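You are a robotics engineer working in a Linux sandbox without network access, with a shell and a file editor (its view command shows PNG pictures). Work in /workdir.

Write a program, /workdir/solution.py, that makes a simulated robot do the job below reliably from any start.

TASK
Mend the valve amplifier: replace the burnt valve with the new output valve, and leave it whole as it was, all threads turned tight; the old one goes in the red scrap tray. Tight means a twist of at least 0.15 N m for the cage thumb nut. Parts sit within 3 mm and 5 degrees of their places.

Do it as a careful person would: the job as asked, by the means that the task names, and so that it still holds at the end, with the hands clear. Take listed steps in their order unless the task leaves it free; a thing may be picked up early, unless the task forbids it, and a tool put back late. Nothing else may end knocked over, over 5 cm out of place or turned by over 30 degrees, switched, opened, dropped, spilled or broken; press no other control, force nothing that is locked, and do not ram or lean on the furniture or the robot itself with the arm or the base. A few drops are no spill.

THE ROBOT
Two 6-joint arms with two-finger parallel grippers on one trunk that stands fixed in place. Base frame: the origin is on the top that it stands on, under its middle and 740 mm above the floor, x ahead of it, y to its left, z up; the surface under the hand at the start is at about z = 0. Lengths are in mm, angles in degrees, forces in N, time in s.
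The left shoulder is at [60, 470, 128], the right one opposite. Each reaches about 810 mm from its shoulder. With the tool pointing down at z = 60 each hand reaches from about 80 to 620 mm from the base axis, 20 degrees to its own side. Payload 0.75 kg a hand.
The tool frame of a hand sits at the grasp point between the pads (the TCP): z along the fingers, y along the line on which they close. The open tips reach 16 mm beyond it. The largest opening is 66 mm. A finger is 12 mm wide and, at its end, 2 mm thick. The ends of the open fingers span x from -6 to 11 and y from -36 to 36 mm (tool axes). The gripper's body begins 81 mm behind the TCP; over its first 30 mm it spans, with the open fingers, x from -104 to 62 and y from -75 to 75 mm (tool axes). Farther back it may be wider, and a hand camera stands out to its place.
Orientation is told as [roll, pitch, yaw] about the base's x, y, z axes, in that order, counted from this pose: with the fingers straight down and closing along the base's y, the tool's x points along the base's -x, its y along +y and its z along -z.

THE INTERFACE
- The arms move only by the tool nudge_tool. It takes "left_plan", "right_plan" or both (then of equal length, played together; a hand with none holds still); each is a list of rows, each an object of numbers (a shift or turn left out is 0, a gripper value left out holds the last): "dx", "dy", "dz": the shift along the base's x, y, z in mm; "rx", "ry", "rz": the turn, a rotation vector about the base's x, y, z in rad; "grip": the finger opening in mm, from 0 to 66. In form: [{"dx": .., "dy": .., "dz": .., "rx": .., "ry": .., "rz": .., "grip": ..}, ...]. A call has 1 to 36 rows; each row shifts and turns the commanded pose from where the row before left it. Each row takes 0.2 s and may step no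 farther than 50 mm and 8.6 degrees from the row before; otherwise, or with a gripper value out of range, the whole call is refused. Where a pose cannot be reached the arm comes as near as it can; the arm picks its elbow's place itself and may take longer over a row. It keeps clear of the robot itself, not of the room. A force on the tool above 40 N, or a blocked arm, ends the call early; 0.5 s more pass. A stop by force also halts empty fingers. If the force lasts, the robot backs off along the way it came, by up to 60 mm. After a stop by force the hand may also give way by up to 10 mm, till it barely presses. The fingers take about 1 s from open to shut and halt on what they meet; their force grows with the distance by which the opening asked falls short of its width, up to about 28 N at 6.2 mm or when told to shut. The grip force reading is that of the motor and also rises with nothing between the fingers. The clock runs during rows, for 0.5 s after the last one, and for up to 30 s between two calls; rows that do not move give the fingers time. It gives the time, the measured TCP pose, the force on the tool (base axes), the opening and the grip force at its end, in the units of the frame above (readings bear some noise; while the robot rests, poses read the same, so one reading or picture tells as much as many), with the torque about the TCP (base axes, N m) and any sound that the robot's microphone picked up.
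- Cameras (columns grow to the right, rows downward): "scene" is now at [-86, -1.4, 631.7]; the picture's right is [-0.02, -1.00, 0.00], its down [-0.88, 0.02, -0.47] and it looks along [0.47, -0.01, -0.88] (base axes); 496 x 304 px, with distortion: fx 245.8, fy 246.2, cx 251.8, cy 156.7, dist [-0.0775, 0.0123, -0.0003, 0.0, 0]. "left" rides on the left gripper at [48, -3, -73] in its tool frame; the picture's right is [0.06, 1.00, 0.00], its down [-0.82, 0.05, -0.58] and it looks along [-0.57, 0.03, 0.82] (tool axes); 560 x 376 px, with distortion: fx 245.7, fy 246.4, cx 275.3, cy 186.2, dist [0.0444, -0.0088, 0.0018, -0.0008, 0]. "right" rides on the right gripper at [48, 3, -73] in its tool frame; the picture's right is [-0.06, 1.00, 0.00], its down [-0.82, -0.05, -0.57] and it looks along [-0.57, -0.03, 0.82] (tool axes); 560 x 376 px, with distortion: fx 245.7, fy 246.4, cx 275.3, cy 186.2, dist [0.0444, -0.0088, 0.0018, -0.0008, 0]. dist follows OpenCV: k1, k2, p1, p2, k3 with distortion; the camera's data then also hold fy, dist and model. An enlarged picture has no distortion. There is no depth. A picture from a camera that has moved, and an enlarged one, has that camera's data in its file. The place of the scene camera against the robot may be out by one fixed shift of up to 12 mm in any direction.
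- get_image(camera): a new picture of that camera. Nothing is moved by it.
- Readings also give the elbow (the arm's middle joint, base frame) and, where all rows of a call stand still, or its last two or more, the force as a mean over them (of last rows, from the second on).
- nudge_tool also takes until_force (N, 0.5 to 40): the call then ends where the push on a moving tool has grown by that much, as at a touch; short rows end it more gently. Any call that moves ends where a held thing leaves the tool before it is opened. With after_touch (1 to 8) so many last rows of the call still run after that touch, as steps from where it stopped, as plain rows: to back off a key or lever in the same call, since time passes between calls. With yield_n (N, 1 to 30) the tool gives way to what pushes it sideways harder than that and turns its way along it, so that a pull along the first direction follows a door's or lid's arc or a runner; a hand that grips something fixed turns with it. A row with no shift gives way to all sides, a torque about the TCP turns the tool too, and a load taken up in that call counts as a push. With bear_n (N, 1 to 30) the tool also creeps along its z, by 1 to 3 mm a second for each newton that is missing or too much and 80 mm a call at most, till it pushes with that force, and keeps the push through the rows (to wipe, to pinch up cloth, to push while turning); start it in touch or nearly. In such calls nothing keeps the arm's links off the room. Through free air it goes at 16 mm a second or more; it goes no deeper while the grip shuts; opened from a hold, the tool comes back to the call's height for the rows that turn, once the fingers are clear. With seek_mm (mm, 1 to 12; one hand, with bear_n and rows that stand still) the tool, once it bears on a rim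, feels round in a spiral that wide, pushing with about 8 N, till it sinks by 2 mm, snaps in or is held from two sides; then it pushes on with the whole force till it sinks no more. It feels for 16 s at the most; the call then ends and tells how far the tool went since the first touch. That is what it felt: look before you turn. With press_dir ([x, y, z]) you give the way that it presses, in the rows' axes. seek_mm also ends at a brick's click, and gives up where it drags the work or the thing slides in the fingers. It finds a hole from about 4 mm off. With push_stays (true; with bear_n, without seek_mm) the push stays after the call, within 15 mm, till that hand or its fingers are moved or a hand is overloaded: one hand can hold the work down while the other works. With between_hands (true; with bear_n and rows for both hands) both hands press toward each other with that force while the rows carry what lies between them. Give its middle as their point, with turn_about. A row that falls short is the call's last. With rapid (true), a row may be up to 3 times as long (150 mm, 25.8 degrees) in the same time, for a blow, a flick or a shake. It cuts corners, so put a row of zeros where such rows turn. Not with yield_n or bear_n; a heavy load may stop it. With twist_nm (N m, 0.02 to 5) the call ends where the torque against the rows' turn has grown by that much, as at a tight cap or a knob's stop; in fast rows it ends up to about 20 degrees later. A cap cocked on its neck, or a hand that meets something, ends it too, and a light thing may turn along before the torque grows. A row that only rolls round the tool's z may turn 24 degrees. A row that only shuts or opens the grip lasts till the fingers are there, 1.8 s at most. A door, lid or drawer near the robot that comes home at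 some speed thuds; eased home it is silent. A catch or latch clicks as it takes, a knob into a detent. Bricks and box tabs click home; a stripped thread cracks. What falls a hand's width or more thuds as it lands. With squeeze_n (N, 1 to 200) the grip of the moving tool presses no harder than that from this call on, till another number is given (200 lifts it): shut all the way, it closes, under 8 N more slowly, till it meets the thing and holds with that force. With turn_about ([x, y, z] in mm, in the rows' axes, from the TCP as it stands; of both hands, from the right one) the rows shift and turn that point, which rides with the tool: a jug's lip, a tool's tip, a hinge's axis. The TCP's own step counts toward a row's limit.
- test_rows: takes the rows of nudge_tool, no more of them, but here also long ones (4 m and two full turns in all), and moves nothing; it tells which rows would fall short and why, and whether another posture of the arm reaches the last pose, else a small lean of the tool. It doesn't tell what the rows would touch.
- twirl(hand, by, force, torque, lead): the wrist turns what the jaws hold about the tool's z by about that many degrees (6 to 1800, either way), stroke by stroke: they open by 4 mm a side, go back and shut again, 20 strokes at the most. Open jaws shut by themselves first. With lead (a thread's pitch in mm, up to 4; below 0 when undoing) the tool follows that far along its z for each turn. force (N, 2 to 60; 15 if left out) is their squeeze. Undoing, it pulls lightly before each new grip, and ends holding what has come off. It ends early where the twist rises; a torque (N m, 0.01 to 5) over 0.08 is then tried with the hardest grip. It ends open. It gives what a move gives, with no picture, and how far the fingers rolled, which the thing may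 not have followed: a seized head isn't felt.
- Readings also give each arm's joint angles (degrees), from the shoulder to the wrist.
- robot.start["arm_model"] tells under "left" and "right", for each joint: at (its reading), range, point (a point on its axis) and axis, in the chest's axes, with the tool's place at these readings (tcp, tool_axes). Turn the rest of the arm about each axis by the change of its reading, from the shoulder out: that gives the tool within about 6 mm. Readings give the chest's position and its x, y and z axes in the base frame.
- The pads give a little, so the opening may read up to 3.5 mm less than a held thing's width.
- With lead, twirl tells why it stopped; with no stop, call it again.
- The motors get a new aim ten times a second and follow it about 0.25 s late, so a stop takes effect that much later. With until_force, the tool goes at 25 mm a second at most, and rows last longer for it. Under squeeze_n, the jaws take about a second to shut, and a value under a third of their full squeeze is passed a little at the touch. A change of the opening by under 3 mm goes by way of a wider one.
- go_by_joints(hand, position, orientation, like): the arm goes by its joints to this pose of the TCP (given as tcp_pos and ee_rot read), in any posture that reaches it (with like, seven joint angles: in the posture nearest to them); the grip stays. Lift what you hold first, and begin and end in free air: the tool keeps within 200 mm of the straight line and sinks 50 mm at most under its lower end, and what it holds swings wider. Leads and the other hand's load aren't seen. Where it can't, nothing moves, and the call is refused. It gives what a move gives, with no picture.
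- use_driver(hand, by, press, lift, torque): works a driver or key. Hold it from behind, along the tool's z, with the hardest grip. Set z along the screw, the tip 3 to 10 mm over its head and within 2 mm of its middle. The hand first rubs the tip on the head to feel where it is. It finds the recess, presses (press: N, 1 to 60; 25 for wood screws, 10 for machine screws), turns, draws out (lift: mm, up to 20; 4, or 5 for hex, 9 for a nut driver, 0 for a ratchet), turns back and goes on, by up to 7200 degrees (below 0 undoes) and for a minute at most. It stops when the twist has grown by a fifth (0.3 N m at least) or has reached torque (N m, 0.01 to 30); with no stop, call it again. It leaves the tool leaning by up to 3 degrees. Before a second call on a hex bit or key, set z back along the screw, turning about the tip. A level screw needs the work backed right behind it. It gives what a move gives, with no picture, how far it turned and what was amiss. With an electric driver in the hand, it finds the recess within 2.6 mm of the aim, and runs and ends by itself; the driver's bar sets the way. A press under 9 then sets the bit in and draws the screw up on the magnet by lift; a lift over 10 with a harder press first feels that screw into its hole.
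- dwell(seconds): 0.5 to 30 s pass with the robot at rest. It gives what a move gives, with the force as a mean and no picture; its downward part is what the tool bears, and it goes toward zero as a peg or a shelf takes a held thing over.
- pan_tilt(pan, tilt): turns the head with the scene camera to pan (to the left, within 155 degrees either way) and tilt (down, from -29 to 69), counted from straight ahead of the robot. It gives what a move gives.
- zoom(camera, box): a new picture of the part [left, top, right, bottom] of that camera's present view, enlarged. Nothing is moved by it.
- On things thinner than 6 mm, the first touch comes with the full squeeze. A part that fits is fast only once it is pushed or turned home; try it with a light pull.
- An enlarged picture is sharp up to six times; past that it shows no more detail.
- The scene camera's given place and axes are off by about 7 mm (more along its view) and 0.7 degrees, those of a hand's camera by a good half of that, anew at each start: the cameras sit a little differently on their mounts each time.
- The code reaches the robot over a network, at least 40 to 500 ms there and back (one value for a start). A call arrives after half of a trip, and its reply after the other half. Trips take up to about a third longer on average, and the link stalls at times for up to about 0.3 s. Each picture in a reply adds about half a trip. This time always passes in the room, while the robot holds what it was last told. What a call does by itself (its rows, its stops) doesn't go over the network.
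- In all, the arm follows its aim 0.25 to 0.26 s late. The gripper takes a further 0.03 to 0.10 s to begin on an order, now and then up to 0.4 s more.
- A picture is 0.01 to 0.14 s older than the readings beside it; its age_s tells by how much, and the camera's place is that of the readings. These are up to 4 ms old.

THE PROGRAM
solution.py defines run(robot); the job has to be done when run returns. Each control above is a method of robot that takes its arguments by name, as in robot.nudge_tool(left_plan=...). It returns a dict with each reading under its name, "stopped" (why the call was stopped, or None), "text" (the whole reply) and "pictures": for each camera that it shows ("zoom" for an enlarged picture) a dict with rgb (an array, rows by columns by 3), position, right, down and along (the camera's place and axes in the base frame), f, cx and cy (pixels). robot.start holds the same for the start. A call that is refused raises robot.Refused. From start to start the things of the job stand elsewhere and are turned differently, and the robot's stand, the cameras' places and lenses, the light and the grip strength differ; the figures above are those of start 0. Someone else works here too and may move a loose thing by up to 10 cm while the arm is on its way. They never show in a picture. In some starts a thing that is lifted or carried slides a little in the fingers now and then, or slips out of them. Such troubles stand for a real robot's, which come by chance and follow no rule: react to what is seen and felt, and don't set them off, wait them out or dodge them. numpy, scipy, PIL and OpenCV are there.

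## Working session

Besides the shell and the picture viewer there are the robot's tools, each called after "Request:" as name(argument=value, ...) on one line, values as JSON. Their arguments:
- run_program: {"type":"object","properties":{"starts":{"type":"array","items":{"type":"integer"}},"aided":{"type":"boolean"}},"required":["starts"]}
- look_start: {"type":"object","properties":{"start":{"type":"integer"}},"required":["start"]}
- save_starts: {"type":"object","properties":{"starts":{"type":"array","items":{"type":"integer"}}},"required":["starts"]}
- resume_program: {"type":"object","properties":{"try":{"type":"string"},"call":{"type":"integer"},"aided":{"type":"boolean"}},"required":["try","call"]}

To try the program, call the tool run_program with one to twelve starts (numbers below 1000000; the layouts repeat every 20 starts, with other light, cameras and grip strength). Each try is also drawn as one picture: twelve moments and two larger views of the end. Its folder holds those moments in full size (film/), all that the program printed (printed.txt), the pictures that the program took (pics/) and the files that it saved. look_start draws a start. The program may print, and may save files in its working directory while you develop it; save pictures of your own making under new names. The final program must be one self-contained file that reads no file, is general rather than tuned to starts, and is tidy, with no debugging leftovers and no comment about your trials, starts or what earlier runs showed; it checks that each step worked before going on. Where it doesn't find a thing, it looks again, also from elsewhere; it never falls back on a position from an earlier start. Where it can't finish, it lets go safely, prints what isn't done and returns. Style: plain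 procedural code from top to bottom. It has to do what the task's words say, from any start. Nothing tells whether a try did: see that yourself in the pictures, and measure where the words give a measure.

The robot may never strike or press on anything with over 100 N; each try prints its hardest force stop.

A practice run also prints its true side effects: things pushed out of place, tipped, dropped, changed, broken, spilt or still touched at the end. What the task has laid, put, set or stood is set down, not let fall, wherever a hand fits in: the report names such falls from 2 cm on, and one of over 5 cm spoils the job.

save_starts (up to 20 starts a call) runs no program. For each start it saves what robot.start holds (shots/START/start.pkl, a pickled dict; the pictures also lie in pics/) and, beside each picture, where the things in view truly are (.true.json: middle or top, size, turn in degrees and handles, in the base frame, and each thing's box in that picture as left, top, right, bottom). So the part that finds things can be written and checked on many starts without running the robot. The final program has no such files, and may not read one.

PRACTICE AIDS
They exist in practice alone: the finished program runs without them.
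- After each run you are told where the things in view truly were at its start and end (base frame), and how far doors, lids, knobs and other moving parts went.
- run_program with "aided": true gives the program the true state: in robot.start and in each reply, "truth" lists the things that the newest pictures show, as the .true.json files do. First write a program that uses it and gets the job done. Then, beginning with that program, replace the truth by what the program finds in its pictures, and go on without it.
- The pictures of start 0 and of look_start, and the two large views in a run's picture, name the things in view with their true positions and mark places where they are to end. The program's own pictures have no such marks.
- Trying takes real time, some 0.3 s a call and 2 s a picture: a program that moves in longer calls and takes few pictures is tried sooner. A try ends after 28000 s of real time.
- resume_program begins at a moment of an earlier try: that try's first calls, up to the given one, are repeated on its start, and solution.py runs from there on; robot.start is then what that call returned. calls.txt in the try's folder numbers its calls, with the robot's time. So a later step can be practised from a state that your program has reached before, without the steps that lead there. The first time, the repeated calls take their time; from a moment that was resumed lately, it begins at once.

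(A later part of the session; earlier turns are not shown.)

Request:
run_program(starts=[500,501,502,503,505,507,509,510,513,515,518,519])

```text
start 500: the program ran to its end; ended at 795 s after 365 calls; force stops 0; side effects: none; picture: runs/043_start500/film.png
truly, at the start (base frame, mm): valve cage middle [252.0, 50.0, 104.0], turned -90.0 degrees; output valve middle [252.0, 104.0, 100.0], turned -90.0 degrees; output valve middle [135.0, -181.0, 43.0], turned 143.0 degrees; rectifier valve middle [252.0, -4.0, 100.0], turned -90.0 degrees; cage thumb nut middle [252.0, 172.0, 68.0], turned -90.0 degrees; cage thumb nut middle [252.0, -72.0, 68.0], turned -90.0 degrees; burnt valve middle [252.0, 50.0, 100.0], turned -90.0 degrees; red scrap tray top [345.0, -225.0, 4.0], turned -90.0 degrees; amplifier chassis middle [293.0, 50.0, 62.0], turned -90.0 degrees; scrap tray middle [345.0, -225.0, 17.0], turned -90.0 degrees; valve holder middle [235.0, -270.0, 10.0], turned 0.0 degrees; leaflet middle [595.0, 82.0, 133.0], turned -95.0 degrees
truly, at the end (base frame, mm): valve cage middle [252.0, 50.0, 104.0], turned -90.0 degrees; output valve middle [252.0, 104.0, 100.0], turned -90.0 degrees; output valve middle [252.0, 50.0, 100.0], turned -90.0 degrees; rectifier valve middle [252.0, -4.0, 100.0], turned -90.0 degrees; cage thumb nut middle [252.0, 172.0, 67.0], turned -74.0 degrees; cage thumb nut middle [252.0, -72.0, 67.0], turned -39.0 degrees; burnt valve middle [346.0, -220.0, 19.0], turned 170.0 degrees; red scrap tray top [345.0, -225.0, 4.0], turned -90.0 degrees; valve holder middle [235.0, -270.0, 10.0], turned 0.0 degrees; scrap tray middle [345.0, -225.0, 17.0], turned -90.0 degrees; amplifier chassis middle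 [293.0, 50.0, 62.0], turned -90.0 degrees
The amplifier is mended.

start 501: the program ran to its end; ended at 1029 s after 505 calls; force stops 0; side effects: none; picture: runs/043_start501/film.png
truly, at the start (base frame, mm): valve cage middle [252.0, 50.0, 104.0], turned -90.0 degrees; output valve middle [252.0, 104.0, 100.0], turned -90.0 degrees; output valve middle [114.0, 111.0, 43.0], turned -36.0 degrees; rectifier valve middle [252.0, -4.0, 100.0], turned -90.0 degrees; cage thumb nut middle [252.0, 172.0, 68.0], turned -90.0 degrees; cage thumb nut middle [252.0, -72.0, 68.0], turned -90.0 degrees; burnt valve middle [252.0, 50.0, 100.0], turned -90.0 degrees; red scrap tray top [345.0, -225.0, 4.0], turned -90.0 degrees; amplifier chassis middle [293.0, 50.0, 62.0], turned -90.0 degrees; scrap tray middle [345.0, -225.0, 17.0], turned -90.0 degrees; valve holder middle [235.0, -270.0, 10.0], turned 0.0 degrees; leaflet middle [577.0, -54.0, 133.0], turned -97.0 degrees
truly, at the end (base frame, mm): valve cage middle [252.0, 50.0, 104.0], turned -90.0 degrees; output valve middle [252.0, 104.0, 100.0], turned -90.0 degrees; output valve middle [252.0, 50.0, 100.0], turned -90.0 degrees; rectifier valve middle [252.0, -4.0, 100.0], turned -90.0 degrees; cage thumb nut middle [252.0, 172.0, 73.0], turned 103.0 degrees; cage thumb nut middle [252.0, -72.0, 73.0], turned -31.0 degrees; burnt valve middle [345.0, -225.0, 19.0], turned 170.0 degrees; red scrap tray top [345.0, -225.0, 4.0], turned -90.0 degrees; valve holder middle [235.0, -270.0, 10.0], turned 0.0 degrees; scrap tray middle [345.0, -225.0, 17.0], turned -90.0 degrees; amplifier chassis middle [293.0, 50.0, 62.0], turned -90.0 degrees
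putting the thumb nuts on: the right nut slipped out of the fingers
putting the thumb nuts on: stopped in row 1 (right hand): the held thing left the tool; the commanded pose is now the measured one
putting the thumb nuts on: the right nut is nowhere to be seen
putting the thumb nuts on: the right nut is nowhere to be seen
putting the thumb nuts on: the right nut is nowhere to be seen
putting the thumb nuts on: the right nut is nowhere to be seen
putting the thumb nuts on: the right nut is nowhere to be seen
Not done: putting the thumb nuts on, tightening the thumb nuts, the last check.

start 502: the program ran to its end; ended at 820 s after 336 calls; force stops 0; side effects: none; picture: runs/043_start502/film.png
truly, at the start (base frame, mm): valve cage middle [202.0, 100.0, 104.0], turned -90.0 degrees; output valve middle [202.0, 154.0, 100.0], turned -90.0 degrees; output valve middle [42.0, 138.0, 43.0], turned 111.0 degrees; rectifier valve middle [202.0, 46.0, 100.0], turned -90.0 degrees; cage thumb nut middle [202.0, 222.0, 68.0], turned -90.0 degrees; cage thumb nut middle [202.0, -22.0, 68.0], turned -90.0 degrees; burnt valve middle [202.0, 100.0, 100.0], turned -90.0 degrees; red scrap tray top [295.0, -175.0, 4.0], turned -90.0 degrees; amplifier chassis middle [243.0, 100.0, 62.0], turned -90.0 degrees; valve holder middle [185.0, -220.0, 10.0], turned 0.0 degrees; leaflet middle [524.0, 91.0, 133.0], turned -86.0 degrees; scrap tray middle [295.0, -175.0, 17.0], turned -90.0 degrees
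truly, at the end (base frame, mm): valve cage middle [203.0, 99.0, 104.0], turned -90.0 degrees; output valve middle [202.0, 154.0, 100.0], turned -90.0 degrees; output valve middle [202.0, 100.0, 100.0], turned -90.0 degrees; rectifier valve middle [202.0, 46.0, 100.0], turned -90.0 degrees; cage thumb nut middle [202.0, 222.0, 67.0], turned -148.0 degrees; cage thumb nut middle [202.0, -22.0, 67.0], turned -114.0 degrees; burnt valve middle [304.0, -171.0, 19.0], turned 5.0 degrees; red scrap tray top [295.0, -175.0, 4.0], turned -90.0 degrees; valve holder middle [185.0, -220.0, 10.0], turned 0.0 degrees; scrap tray middle [295.0, -175.0, 17.0], turned -90.0 degrees; amplifier chassis middle [243.0, 100.0, 62.0], turned -90.0 degrees; leaflet middle [524.0, 91.0, 133.0], turned -86.0 degrees
The amplifier is mended.

start 503: the program ran to its end; ended at 832 s after 343 calls; force stops 0; side effects: none; picture: runs/043_start503/film.png
truly, at the start (base frame, mm): valve cage middle [252.0, 50.0, 104.0], turned -90.0 degrees; output valve middle [252.0, 104.0, 100.0], turned -90.0 degrees; output valve middle [114.0, 8.0, 43.0], turned 144.0 degrees; rectifier valve middle [252.0, -4.0, 100.0], turned -90.0 degrees; cage thumb nut middle [252.0, 172.0, 68.0], turned -90.0 degrees; cage thumb nut middle [252.0, -72.0, 68.0], turned -90.0 degrees; burnt valve middle [252.0, 50.0, 100.0], turned -90.0 degrees; red scrap tray top [345.0, -225.0, 4.0], turned -90.0 degrees; amplifier chassis middle [293.0, 50.0, 62.0], turned -90.0 degrees; scrap tray middle [345.0, -225.0, 17.0], turned -90.0 degrees; leaflet middle [532.0, -54.0, 133.0], turned -89.0 degrees; valve holder middle [235.0, -270.0, 10.0], turned 0.0 degrees
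truly, at the end (base frame, mm): valve cage middle [252.0, 50.0, 104.0], turned -90.0 degrees; output valve middle [252.0, 104.0, 100.0], turned -90.0 degrees; output valve middle [252.0, 50.0, 100.0], turned -90.0 degrees; rectifier valve middle [252.0, -4.0, 100.0], turned -90.0 degrees; cage thumb nut middle [252.0, 172.0, 67.0], turned -80.0 degrees; cage thumb nut middle [252.0, -72.0, 67.0], turned 168.0 degrees; burnt valve middle [343.0, -223.0, 19.0], turned 170.0 degrees; red scrap tray top [345.0, -225.0, 4.0], turned -90.0 degrees; valve holder middle [235.0, -270.0, 10.0], turned 0.0 degrees; scrap tray middle [345.0, -225.0, 17.0], turned -90.0 degrees; amplifier chassis middle [293.0, 50.0, 62.0], turned -90.0 degrees; leaflet middle [532.0, -54.0, 133.0], turned -89.0 degrees
The amplifier is mended.

start 505: the program ran to its end; ended at 949 s after 441 calls; force stops 0; side effects: none; picture: runs/043_start505/film.png
truly, at the start (base frame, mm): valve cage middle [252.0, 50.0, 104.0], turned -90.0 degrees; output valve middle [252.0, 104.0, 100.0], turned -90.0 degrees; output valve middle [92.0, -113.0, 43.0], turned 174.0 degrees; rectifier valve middle [252.0, -4.0, 100.0], turned -90.0 degrees; cage thumb nut middle [252.0, 172.0, 68.0], turned -90.0 degrees; cage thumb nut middle [252.0, -72.0, 68.0], turned -90.0 degrees; burnt valve middle [252.0, 50.0, 100.0], turned -90.0 degrees; red scrap tray top [345.0, -225.0, 4.0], turned -90.0 degrees; amplifier chassis middle [293.0, 50.0, 62.0], turned -90.0 degrees; scrap tray middle [345.0, -225.0, 17.0], turned -90.0 degrees; valve holder middle [235.0, -270.0, 10.0], turned 0.0 degrees; leaflet middle [588.0, 145.0, 133.0], turned -85.0 degrees
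truly, at the end (base frame, mm): valve cage middle [251.0, 50.0, 104.0], turned -90.0 degrees; output valve middle [252.0, 104.0, 100.0], turned -90.0 degrees; output valve middle [252.0, 50.0, 100.0], turned -90.0 degrees; rectifier valve middle [252.0, -4.0, 100.0], turned -90.0 degrees; cage thumb nut middle [252.0, 172.0, 67.0], turned -85.0 degrees; cage thumb nut middle [252.0, -72.0, 67.0], turned 168.0 degrees; burnt valve middle [345.0, -218.0, 19.0], turned 10.0 degrees; red scrap tray top [345.0, -225.0, 4.0], turned -90.0 degrees; valve holder middle [235.0, -270.0, 10.0], turned 0.0 degrees; scrap tray middle [345.0, -225.0, 17.0], turned -90.0 degrees; amplifier chassis middle [293.0, 50.0, 62.0], turned -90.0 degrees; leaflet middle [588.0, 145.0, 133.0], turned -85.0 degrees
undoing the thumb nuts: the left nut slipped out of the fingers
undoing the thumb nuts: stopped in row 1 (left hand): the held thing left the tool; the commanded pose is now the measured one
putting the thumb nuts on: the right nut is not where it was
The amplifier is mended.

start 507: the program ran to its end; ended at 929 s after 362 calls; force stops 0; side effects: none; picture: runs/043_start507/film.png
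truly, at the start (base frame, mm): valve cage middle [152.0, 0.0, 104.0], turned -90.0 degrees; output valve middle [152.0, 54.0, 100.0], turned -90.0 degrees; output valve middle [41.0, -135.0, 43.0], turned 90.0 degrees; rectifier valve middle [152.0, -54.0, 100.0], turned -90.0 degrees; cage thumb nut middle [152.0, 122.0, 68.0], turned -90.0 degrees; cage thumb nut middle [152.0, -122.0, 68.0], turned -90.0 degrees; burnt valve middle [152.0, 0.0, 100.0], turned -90.0 degrees; red scrap tray top [245.0, -275.0, 4.0], turned -90.0 degrees; scrap tray middle [245.0, -275.0, 17.0], turned -90.0 degrees; amplifier chassis middle [193.0, 0.0, 62.0], turned -90.0 degrees; valve holder middle [135.0, -320.0, 10.0], turned 0.0 degrees; leaflet middle [454.0, 48.0, 133.0], turned -77.0 degrees
truly, at the end (base frame, mm): valve cage middle [152.0, -1.0, 104.0], turned -90.0 degrees; output valve middle [152.0, 54.0, 100.0], turned -90.0 degrees; output valve middle [152.0, 0.0, 100.0], turned -90.0 degrees; rectifier valve middle [152.0, -54.0, 100.0], turned -90.0 degrees; cage thumb nut middle [152.0, 122.0, 67.0], turned -63.0 degrees; cage thumb nut middle [152.0, -122.0, 67.0], turned -10.0 degrees; burnt valve middle [248.0, -268.0, 20.0], turned -137.0 degrees; red scrap tray top [245.0, -275.0, 4.0], turned -90.0 degrees; scrap tray middle [245.0, -275.0, 17.0], turned -90.0 degrees; valve holder middle [135.0, -320.0, 10.0], turned 0.0 degrees; leaflet middle [454.0, 48.0, 133.0], turned -77.0 degrees; amplifier chassis middle [193.0, 0.0, 62.0], turned -90.0 degrees
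The amplifier is mended.

start 509: the program ran to its end; ended at 763 s after 353 calls; force stops 0; side effects: none; picture: runs/043_start509/film.png
truly, at the start (base frame, mm): valve cage middle [152.0, 50.0, 104.0], turned -90.0 degrees; output valve middle [152.0, 104.0, 100.0], turned -90.0 degrees; output valve middle [41.0, 115.0, 43.0], turned 72.0 degrees; rectifier valve middle [152.0, -4.0, 100.0], turned -90.0 degrees; cage thumb nut middle [152.0, 172.0, 68.0], turned -90.0 degrees; cage thumb nut middle [152.0, -72.0, 68.0], turned -90.0 degrees; burnt valve middle [152.0, 50.0, 100.0], turned -90.0 degrees; red scrap tray top [245.0, -225.0, 4.0], turned -90.0 degrees; amplifier chassis middle [193.0, 50.0, 62.0], turned -90.0 degrees; leaflet middle [430.0, 23.0, 133.0], turned -86.0 degrees; scrap tray middle [245.0, -225.0, 17.0], turned -90.0 degrees; valve holder middle [135.0, -270.0, 10.0], turned 0.0 degrees
truly, at the end (base frame, mm): valve cage middle [152.0, 50.0, 104.0], turned -90.0 degrees; output valve middle [152.0, 104.0, 100.0], turned -90.0 degrees; output valve middle [152.0, 50.0, 100.0], turned -90.0 degrees; rectifier valve middle [152.0, -4.0, 100.0], turned -90.0 degrees; cage thumb nut middle [152.0, 172.0, 67.0], turned 69.0 degrees; cage thumb nut middle [152.0, -72.0, 67.0], turned -87.0 degrees; burnt valve middle [248.0, -228.0, 19.0], turned 10.0 degrees; red scrap tray top [245.0, -225.0, 4.0], turned -90.0 degrees; scrap tray middle [245.0, -225.0, 17.0], turned -90.0 degrees; valve holder middle [135.0, -270.0, 10.0], turned 0.0 degrees; amplifier chassis middle [193.0, 50.0, 62.0], turned -90.0 degrees; leaflet middle [430.0, 23.0, 133.0], turned -86.0 degrees
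The amplifier is mended.

start 510: the program ran to its end; ended at 822 s after 355 calls; force stops 0; side effects: none; picture: runs/043_start510/film.png
truly, at the start (base frame, mm): valve cage middle [252.0, 50.0, 104.0], turned -90.0 degrees; output valve middle [252.0, 104.0, 100.0], turned -90.0 degrees; output valve middle [109.0, 129.0, 43.0], turned 42.0 degrees; rectifier valve middle [252.0, -4.0, 100.0], turned -90.0 degrees; cage thumb nut middle [252.0, 172.0, 68.0], turned -90.0 degrees; cage thumb nut middle [252.0, -72.0, 68.0], turned -90.0 degrees; burnt valve middle [252.0, 50.0, 100.0], turned -90.0 degrees; red scrap tray top [345.0, -225.0, 4.0], turned -90.0 degrees; amplifier chassis middle [293.0, 50.0, 62.0], turned -90.0 degrees; scrap tray middle [345.0, -225.0, 17.0], turned -90.0 degrees; leaflet middle [540.0, 30.0, 133.0], turned -97.0 degrees; valve holder middle [235.0, -270.0, 10.0], turned 0.0 degrees
truly, at the end (base frame, mm): valve cage middle [251.0, 50.0, 104.0], turned -90.0 degrees; output valve middle [252.0, 104.0, 100.0], turned -90.0 degrees; output valve middle [252.0, 50.0, 100.0], turned -90.0 degrees; rectifier valve middle [252.0, -4.0, 100.0], turned -90.0 degrees; cage thumb nut middle [252.0, 172.0, 67.0], turned -3.0 degrees; cage thumb nut middle [252.0, -72.0, 67.0], turned -20.0 degrees; burnt valve middle [345.0, -219.0, 19.0], turned 170.0 degrees; red scrap tray top [345.0, -225.0, 4.0], turned -90.0 degrees; valve holder middle [235.0, -270.0, 10.0], turned 0.0 degrees; scrap tray middle [345.0, -225.0, 17.0], turned -90.0 degrees; amplifier chassis middle [293.0, 50.0, 62.0], turned -90.0 degrees; leaflet middle [540.0, 30.0, 133.0], turned -97.0 degrees
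The amplifier is mended.

start 513: the program ran to its end; ended at 1241 s after 548 calls; force stops 0; side effects: none; picture: runs/043_start513/film.png
truly, at the start (base frame, mm): valve cage middle [252.0, 100.0, 104.0], turned -90.0 degrees; output valve middle [252.0, 154.0, 100.0], turned -90.0 degrees; output valve middle [116.0, -114.0, 43.0], turned 74.0 degrees; rectifier valve middle [252.0, 46.0, 100.0], turned -90.0 degrees; cage thumb nut middle [252.0, 222.0, 68.0], turned -90.0 degrees; cage thumb nut middle [252.0, -22.0, 68.0], turned -90.0 degrees; burnt valve middle [252.0, 100.0, 100.0], turned -90.0 degrees; red scrap tray top [345.0, -175.0, 4.0], turned -90.0 degrees; amplifier chassis middle [293.0, 100.0, 62.0], turned -90.0 degrees; scrap tray middle [345.0, -175.0, 17.0], turned -90.0 degrees; leaflet middle [557.0, 191.0, 133.0], turned -106.0 degrees; valve holder middle [235.0, -220.0, 10.0], turned 0.0 degrees
truly, at the end (base frame, mm): valve cage middle [252.0, 100.0, 104.0], turned -90.0 degrees; output valve middle [252.0, 154.0, 100.0], turned -90.0 degrees; output valve middle [252.0, 100.0, 100.0], turned -90.0 degrees; rectifier valve middle [252.0, 46.0, 100.0], turned -90.0 degrees; cage thumb nut middle [252.0, 222.0, 67.0], turned -105.0 degrees; cage thumb nut middle [252.0, -22.0, 67.0], turned -132.0 degrees; burnt valve middle [345.0, -172.0, 19.0], turned 170.0 degrees; red scrap tray top [345.0, -175.0, 4.0], turned -90.0 degrees; valve holder middle [235.0, -220.0, 10.0], turned 0.0 degrees; scrap tray middle [345.0, -175.0, 17.0], turned -90.0 degrees; amplifier chassis middle [293.0, 100.0, 62.0], turned -90.0 degrees; leaflet middle [557.0, 191.0, 133.0], turned -106.0 degrees
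putting the cage back: the cage slipped out of the fingers
The amplifier is mended.

start 515: the program ran to its end; ended at 778 s after 351 calls; force stops 0; side effects: none; picture: runs/043_start515/film.png
truly, at the start (base frame, mm): valve cage middle [152.0, 100.0, 104.0], turned -90.0 degrees; output valve middle [152.0, 154.0, 100.0], turned -90.0 degrees; output valve middle [63.0, 90.0, 43.0], turned -73.0 degrees; rectifier valve middle [152.0, 46.0, 100.0], turned -90.0 degrees; cage thumb nut middle [152.0, 222.0, 68.0], turned -90.0 degrees; cage thumb nut middle [152.0, -22.0, 68.0], turned -90.0 degrees; burnt valve middle [152.0, 100.0, 100.0], turned -90.0 degrees; red scrap tray top [245.0, -175.0, 4.0], turned -90.0 degrees; leaflet middle [422.0, 226.0, 133.0], turned -97.0 degrees; amplifier chassis middle [193.0, 100.0, 62.0], turned -90.0 degrees; valve holder middle [135.0, -220.0, 10.0], turned 0.0 degrees; scrap tray middle [245.0, -175.0, 17.0], turned -90.0 degrees
truly, at the end (base frame, mm): valve cage middle [151.0, 100.0, 104.0], turned -90.0 degrees; output valve middle [152.0, 154.0, 100.0], turned -90.0 degrees; output valve middle [152.0, 100.0, 100.0], turned -90.0 degrees; rectifier valve middle [152.0, 46.0, 100.0], turned -90.0 degrees; cage thumb nut middle [152.0, 222.0, 67.0], turned -133.0 degrees; cage thumb nut middle [152.0, -22.0, 67.0], turned -34.0 degrees; burnt valve middle [245.0, -177.0, 19.0], turned -169.0 degrees; red scrap tray top [245.0, -175.0, 4.0], turned -90.0 degrees; leaflet middle [422.0, 226.0, 133.0], turned -97.0 degrees; scrap tray middle [245.0, -175.0, 17.0], turned -90.0 degrees; valve holder middle [135.0, -220.0, 10.0], turned 0.0 degrees; amplifier chassis middle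 [193.0, 100.0, 62.0], turned -90.0 degrees
The amplifier is mended.

start 518: the program ran to its end; ended at 2096 s after 1047 calls; force stops 0; side effects: none; picture: runs/043_start518/film.png
truly, at the start (base frame, mm): valve cage middle [252.0, 100.0, 104.0], turned -90.0 degrees; output valve middle [252.0, 154.0, 100.0], turned -90.0 degrees; output valve middle [106.0, -61.0, 15.0], turned -172.0 degrees; rectifier valve middle [252.0, 46.0, 100.0], turned -90.0 degrees; cage thumb nut middle [252.0, 222.0, 68.0], turned -90.0 degrees; cage thumb nut middle [252.0, -22.0, 68.0], turned -90.0 degrees; burnt valve middle [252.0, 100.0, 100.0], turned -90.0 degrees; red scrap tray top [345.0, -175.0, 4.0], turned -90.0 degrees; amplifier chassis middle [293.0, 100.0, 62.0], turned -90.0 degrees; leaflet middle [540.0, 152.0, 133.0], turned -81.0 degrees; valve holder middle [143.0, -224.0, 10.0], turned 10.0 degrees; scrap tray middle [345.0, -175.0, 17.0], turned -90.0 degrees
truly, at the end (base frame, mm): valve cage middle [341.0, 440.0, 48.0], turned -90.0 degrees; output valve middle [252.0, 154.0, 100.0], turned -90.0 degrees; output valve middle [180.0, 148.0, 15.0], turned 135.0 degrees; rectifier valve middle [252.0, 46.0, 100.0], turned -90.0 degrees; cage thumb nut middle [276.0, 312.0, 10.0], turned -13.0 degrees; cage thumb nut middle [228.0, -104.0, 10.0], turned -4.0 degrees; burnt valve middle [344.0, -171.0, 20.0], turned 168.0 degrees; red scrap tray top [345.0, -175.0, 4.0], turned -90.0 degrees; valve holder middle [143.0, -224.0, 10.0], turned 10.0 degrees; scrap tray middle [345.0, -175.0, 17.0], turned -90.0 degrees; amplifier chassis middle [293.0, 100.0, 62.0], turned -90.0 degrees; leaflet middle [540.0, 152.0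, 133.0], turned -81.0 degrees
fitting the new valve: a pose is out of reach
fitting the new valve: a pose is out of reach
fitting the new valve: there is no good grip on the new valve
fitting the new valve: there is no good grip on the new valve
fitting the new valve: the new valve slipped out of the fingers
fitting the new valve: the fingers did not get the new valve
fitting the new valve: the fingers did not get the new valve
Not done: fitting the new valve, putting the cage back, putting the thumb nuts on, tightening the thumb nuts, the last check.

start 519: the program ran to its end; ended at 844 s after 379 calls; force stops 0; side effects: none; picture: runs/043_start519/film.png
truly, at the start (base frame, mm): valve cage middle [152.0, 50.0, 104.0], turned -90.0 degrees; output valve middle [152.0, 104.0, 100.0], turned -90.0 degrees; output valve middle [28.0, -116.0, 43.0], turned 137.0 degrees; rectifier valve middle [152.0, -4.0, 100.0], turned -90.0 degrees; cage thumb nut middle [152.0, 172.0, 68.0], turned -90.0 degrees; cage thumb nut middle [152.0, -72.0, 68.0], turned -90.0 degrees; burnt valve middle [152.0, 50.0, 100.0], turned -90.0 degrees; red scrap tray top [245.0, -225.0, 4.0], turned -90.0 degrees; amplifier chassis middle [193.0, 50.0, 62.0], turned -90.0 degrees; scrap tray middle [245.0, -225.0, 17.0], turned -90.0 degrees; leaflet middle [486.0, 145.0, 133.0], turned -99.0 degrees; valve holder middle [135.0, -270.0, 10.0], turned 0.0 degrees
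truly, at the end (base frame, mm): valve cage middle [152.0, 51.0, 104.0], turned -90.0 degrees; output valve middle [152.0, 104.0, 100.0], turned -90.0 degrees; output valve middle [152.0, 50.0, 100.0], turned -90.0 degrees; rectifier valve middle [152.0, -4.0, 100.0], turned -90.0 degrees; cage thumb nut middle [152.0, 172.0, 67.0], turned -139.0 degrees; cage thumb nut middle [152.0, -72.0, 67.0], turned -3.0 degrees; burnt valve middle [242.0, -230.0, 19.0], turned -168.0 degrees; red scrap tray top [245.0, -225.0, 4.0], turned -90.0 degrees; scrap tray middle [245.0, -225.0, 17.0], turned -90.0 degrees; valve holder middle [135.0, -270.0, 10.0], turned 0.0 degrees; leaflet middle [486.0, 145.0, 133.0], turned -99.0 degrees; amplifier chassis middle [193.0, 50.0, 62.0], turned -90.0 degrees
putting the cage back: the cage is not where it was
The amplifier is mended.
```

```bash
cd /workdir && grep -n "STEP\|TROUBLE" runs/043_start501/dbg.txt | cut -c1-200; awk '/STEP putting the thumb nuts on/{f=1} f' runs/043_start501/dbg.txt | cut -c1-210 | sed -n 22,85p
```

```text
1:[1] STEP finding the parts 1.20
11:[17] STEP undoing the thumb nuts 25.50
76:[77] STEP taking the cage off 265.60
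99:[101] STEP laying the burnt valve in the tray 312.10
138:[146] STEP fitting the new valve 395.50
178:[186] STEP putting the cage back 468.50
209:[222] STEP putting the thumb nuts on 531.30
272:[294] TROUBLE putting the thumb nuts on the right nut slipped out of the fingers 
274:[295] TROUBLE putting the thumb nuts on stopped in row 1 (right hand): the held thing left the tool; the commanded pose is now the measured one 
313:[339] TROUBLE putting the thumb nuts on the right nut is nowhere to be seen 
351:[380] TROUBLE putting the thumb nuts on the right nut is nowhere to be seen 
389:[421] TROUBLE putting the thumb nuts on the right nut is nowhere to be seen 
427:[462] TROUBLE putting the thumb nuts on the right nut is nowhere to be seen 
465:[503] TROUBLE putting the thumb nuts on the right nut is nowhere to be seen 
[241] hold left nut score 0.49 n 39 x [-0.35  0.01 -0.01] [ 0.06 -0.01  0.  ]
[243] settled left 2 0.36 [-0.27 -0.13  0.71 -0.01  0.09  0.08]
[244] bearing left score 0.68 n 114 x [ 0.03  0.11 -0.  ] [-0.04 -0.   -0.03]
[244] hold left nut score 0.58 n 39 x [ 0.42 -0.18 -0.  ] [0.05 0.02 0.  ]
[245] settled left 1 0.20 [ 0.08 -0.17 -0.05 -0.04  0.04  0.06]
[245] []
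[247] touched left 3 [ 0.03  0.19 -6.04 -0.07  0.11  0.11] [-0.8, 0.9, 11.8]
[248] first turn left t 574.50 [ -0.05 120.98  87.88] tilt [ 0.44 -0.3 ] yaw -112.0 F [-1.1, -1.2, 9.6] T [-0.13, -0.02, 0.17] gap 22.20 gf 33.20 q6 -55.30
[248] []
[249] pulled left t 576.20 [  0.07 121.08  88.59] tilt [ 0.7  -0.19] yaw -112.1 F [0.6, 0.0, -21.1] T [-0.21, 0.03, 0.01] gap 22.20 gf 32.80 q6 -55.50
[251] strokes 6.0 left t 588.10 [ -0.71 119.81  88.  ] tilt [-0.04  0.11] yaw -111.7 F [0.3, -2.3, 0.3] T [-0.17, 0.0, 0.13] gap 22.50 gf 32.90 q6 -55.60
[253] travel left 0 [[19.0, 276.0, 260.0]] ends [ 22.49 142.49] 14
[256] tray at [  92.36 -275.32    0.  ] score 0.72 n 160 x [-0.8  -3.83 -0.21] [ 0.16 -0.06  0.2 ]
[257] right nut at [ -88.49 -189.16    0.  ] score 0.59 n 78 x [-0.11 -0.12  0.  ] [ 0.02  0.01 -0.  ]
[258] burnt valve at [  91.1  -275.17    4.  ] score 0.71 n 166 x [-0.97  0.88 -0.28] [ 0.07 -0.01 -0.31]
[258] survey {'tray': '[  92.38 -275.28   -0.21] tilt [ 0.16 -0.06] yaw 0.2', 'right nut': '[ -88.49 -189.17    0.  ] tilt [0.02 0.01] yaw -0.0', 'burnt valve': '[  91.1  -318.36   21.32] tilt [88.07 -0.49] yaw
[258] take right nut right [ -88.49 -187.68   23.5 ] tilt [0.02 0.01] yaw 90.0
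[258] travel right 0 [[-88.0, -188.0, 74.0]] ends [196.46  36.68] 14
[260] bearing right score 0.65 n 63 x [ 1.09 -0.63  0.38] [ 0.08  0.04 -0.17]
[260] sight right nut score 0.60 n 68 x [-0.08  1.68 -0.01] [-0.13  0.02  0.  ]
[261] settled right 1 1.40 [-1.18  0.67  0.92  0.07  0.03 -0.1 ]
[262] bearing right score 0.55 n 29 x [ 0.01 -0.06  0.27] [ 0.04  0.02 -0.04]
[262] sight right nut score 0.72 n 69 x [-0.42  0.05  0.01] [-0.01  0.01 -0.  ]
[264] settled right 2 0.24 [-0.2   0.04  0.36 -0.04  0.13  0.02]
[265] settled right 0 0.66 [-0.05 -0.54 -0.77 -0.14  0.14  0.22]
[266] shut right t 612.90 [ -89.02 -185.48   24.16] tilt [ 0.03 -0.  ] yaw 89.8 F [-0.5, 1.5, 5.4] T [-0.12, -0.02, -0.06] gap 22.20 gf 32.80 q6 -15.70
[267] pull right t 614.60 [ -88.3  -185.1    30.99] tilt [ 0.12 -0.2 ] yaw 89.9 F [0.7, -0.3, -5.0] T [0.05, 0.03, 0.06] gap 22.20 gf 32.50 q6 -15.70
[269] hold right nut score 0.74 n 38 x [-0.17 -0.01 -0.01] [-0.05  0.01  0.  ]
[269] travel right 4 [[-46.0, -147.0, 106.0], [-1.0, -120.0, 106.0]] ends [15.52 12.02] 14
[271] bearing right score 0.64 n 77 x [-1.33  0.56  0.05] [-0.04  0.1  -0.01]
[271] hold right nut score 0.55 n 34 x [4.08 0.13 0.01] [ 0.02  0.   -0.  ]
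[277] settled right 5 1.88 [-1.29  1.3  -0.37  0.13  0.06  0.14]
[278] bearing right score 0.58 n 71 x [-0.09  0.04 -0.13] [-0.06  0.02 -0.02]
[278] hold right nut score 0.46 n 35 x [-0.78 -0.17 -0.  ] [ 0.01 -0.   -0.  ]
[284] settled right 5 1.18 [-0.98  0.49 -0.31  0.12  0.21  0.22]
[285] bearing right score 0.59 n 71 x [-0.05  0.02  0.  ] [-0.06  0.02 -0.  ]
[285] hold right nut score 0.49 n 43 x [2.98 0.08 0.  ] [-0.01  0.01  0.  ]
[291] settled right 5 4.44 [-2.62  3.42 -0.24  0.49 -0.06  0.72]
[291] []
[292] touched right 7 [ -2.72   3.32 -15.04   0.49  -0.06   0.82] [-2.4, -17.0, 18.6]
[293] first turn right t 653.30 [   2.51 -117.73   96.81] tilt [-0.61 -0.37] yaw 69.5 F [5.3, -6.5, 13.4] T [0.89, -0.18, 0.78] gap 22.20 gf 33.10 q6 -3.20
[293] []
[294] TROUBLE putting the thumb nuts on the right nut slipped out of the fingers 
[295]    >> nudge_tool stopped in row 1 (right hand): the held thing left the tool; the commanded pose is now the measured one | STOPPED stopped in row 1 (right hand): the held thing left the tool; the commande
[295] TROUBLE putting the thumb nuts on stopped in row 1 (right hand): the held thing left the tool; the commanded pose is now the measured one 
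[299] travel right 0 [[14.0, -404.0, 260.0]] ends [ 11.58 200.7 ] 14
[303] amp score 0.78 n 642 x [-0.64 -1.44 -0.19] [-0.11 -0.08  0.13]
[303] amp moved by [ 0.15  0.04 -0.  ] -0.08
[305] tray at [  92.59 -275.24    0.  ] score 0.74 n 160 x [-1.09 -0.82 -0.2 ] [ 0.17 -0.12  0.2 ]
[306] burnt valve at [  91.56 -275.3     4.  ] score 0.69 n 166 x [-1.49  1.12 -0.33] [ 0.06 -0.01 -0.27]
[307] right nut at [-252. -660.    0.] score 0.15 n 96 x [-0.88  0.4  -0.01] [-0.    0.01 -0.  ]
[308] right nut at [  -4.94 -119.96   56.  ] score 0.87 n 20 x [-0.02  0.07  0.  ] [ 0.   0.  -0.1]
[309] right nut at [   0. -122.   58.] score 0.90 n 18 x [0.98 0.53 0.04] [ 0.    0.   -1.84]
[309] travel left 0 [[-60.0, 260.0, 200.0]] ends [147.97 110.51] 14
[311] bearing left score 0.62 n 334 x [ 0.06 -0.35 -0.3 ] [-0.01 -0.01  0.02]
[312] right nut at [   0. -122.   58.] score 0.43 n 41 x [ 0.01  0.78 -0.11] [-0.04 -0.04  0.1 ]
[313] right nut at [  -4.94 -119.96   56.  ] score 0.61 n 50 x [-0.08  0.06 -0.01] [ 0.   -0.04  0.78]
[313] travel left 0 [[19.0, 276.0, 260.0]] ends [109.68 142.49] 14
[314] travel right 0 [[-60.0, -260.0, 200.0]] ends [188.13 150.68] 14
[316] bearing right score 0.52 n 274 x [-0.07 -0.18  2.  ] [ 0.   -0.13  0.13]
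[317] right nut at [   0. -122.   58.] score 0.35 n 19 x [ 0.4  -0.07  0.  ] [-0.11 -0.06 -0.27]
[318] right nut at [  -4.94 -119.96   56.  ] score 0.37 n 43 x [ 0.4  -0.14 -0.01] [-0.01 -0.24 -0.49]
[318] travel right 0 [[15.0, -404.0, 260.0]] ends [140.35 194.94] 14
[319] travel left 0 [[60.0, 260.0, 200.0]] ends [142.49  84.04] 14
```

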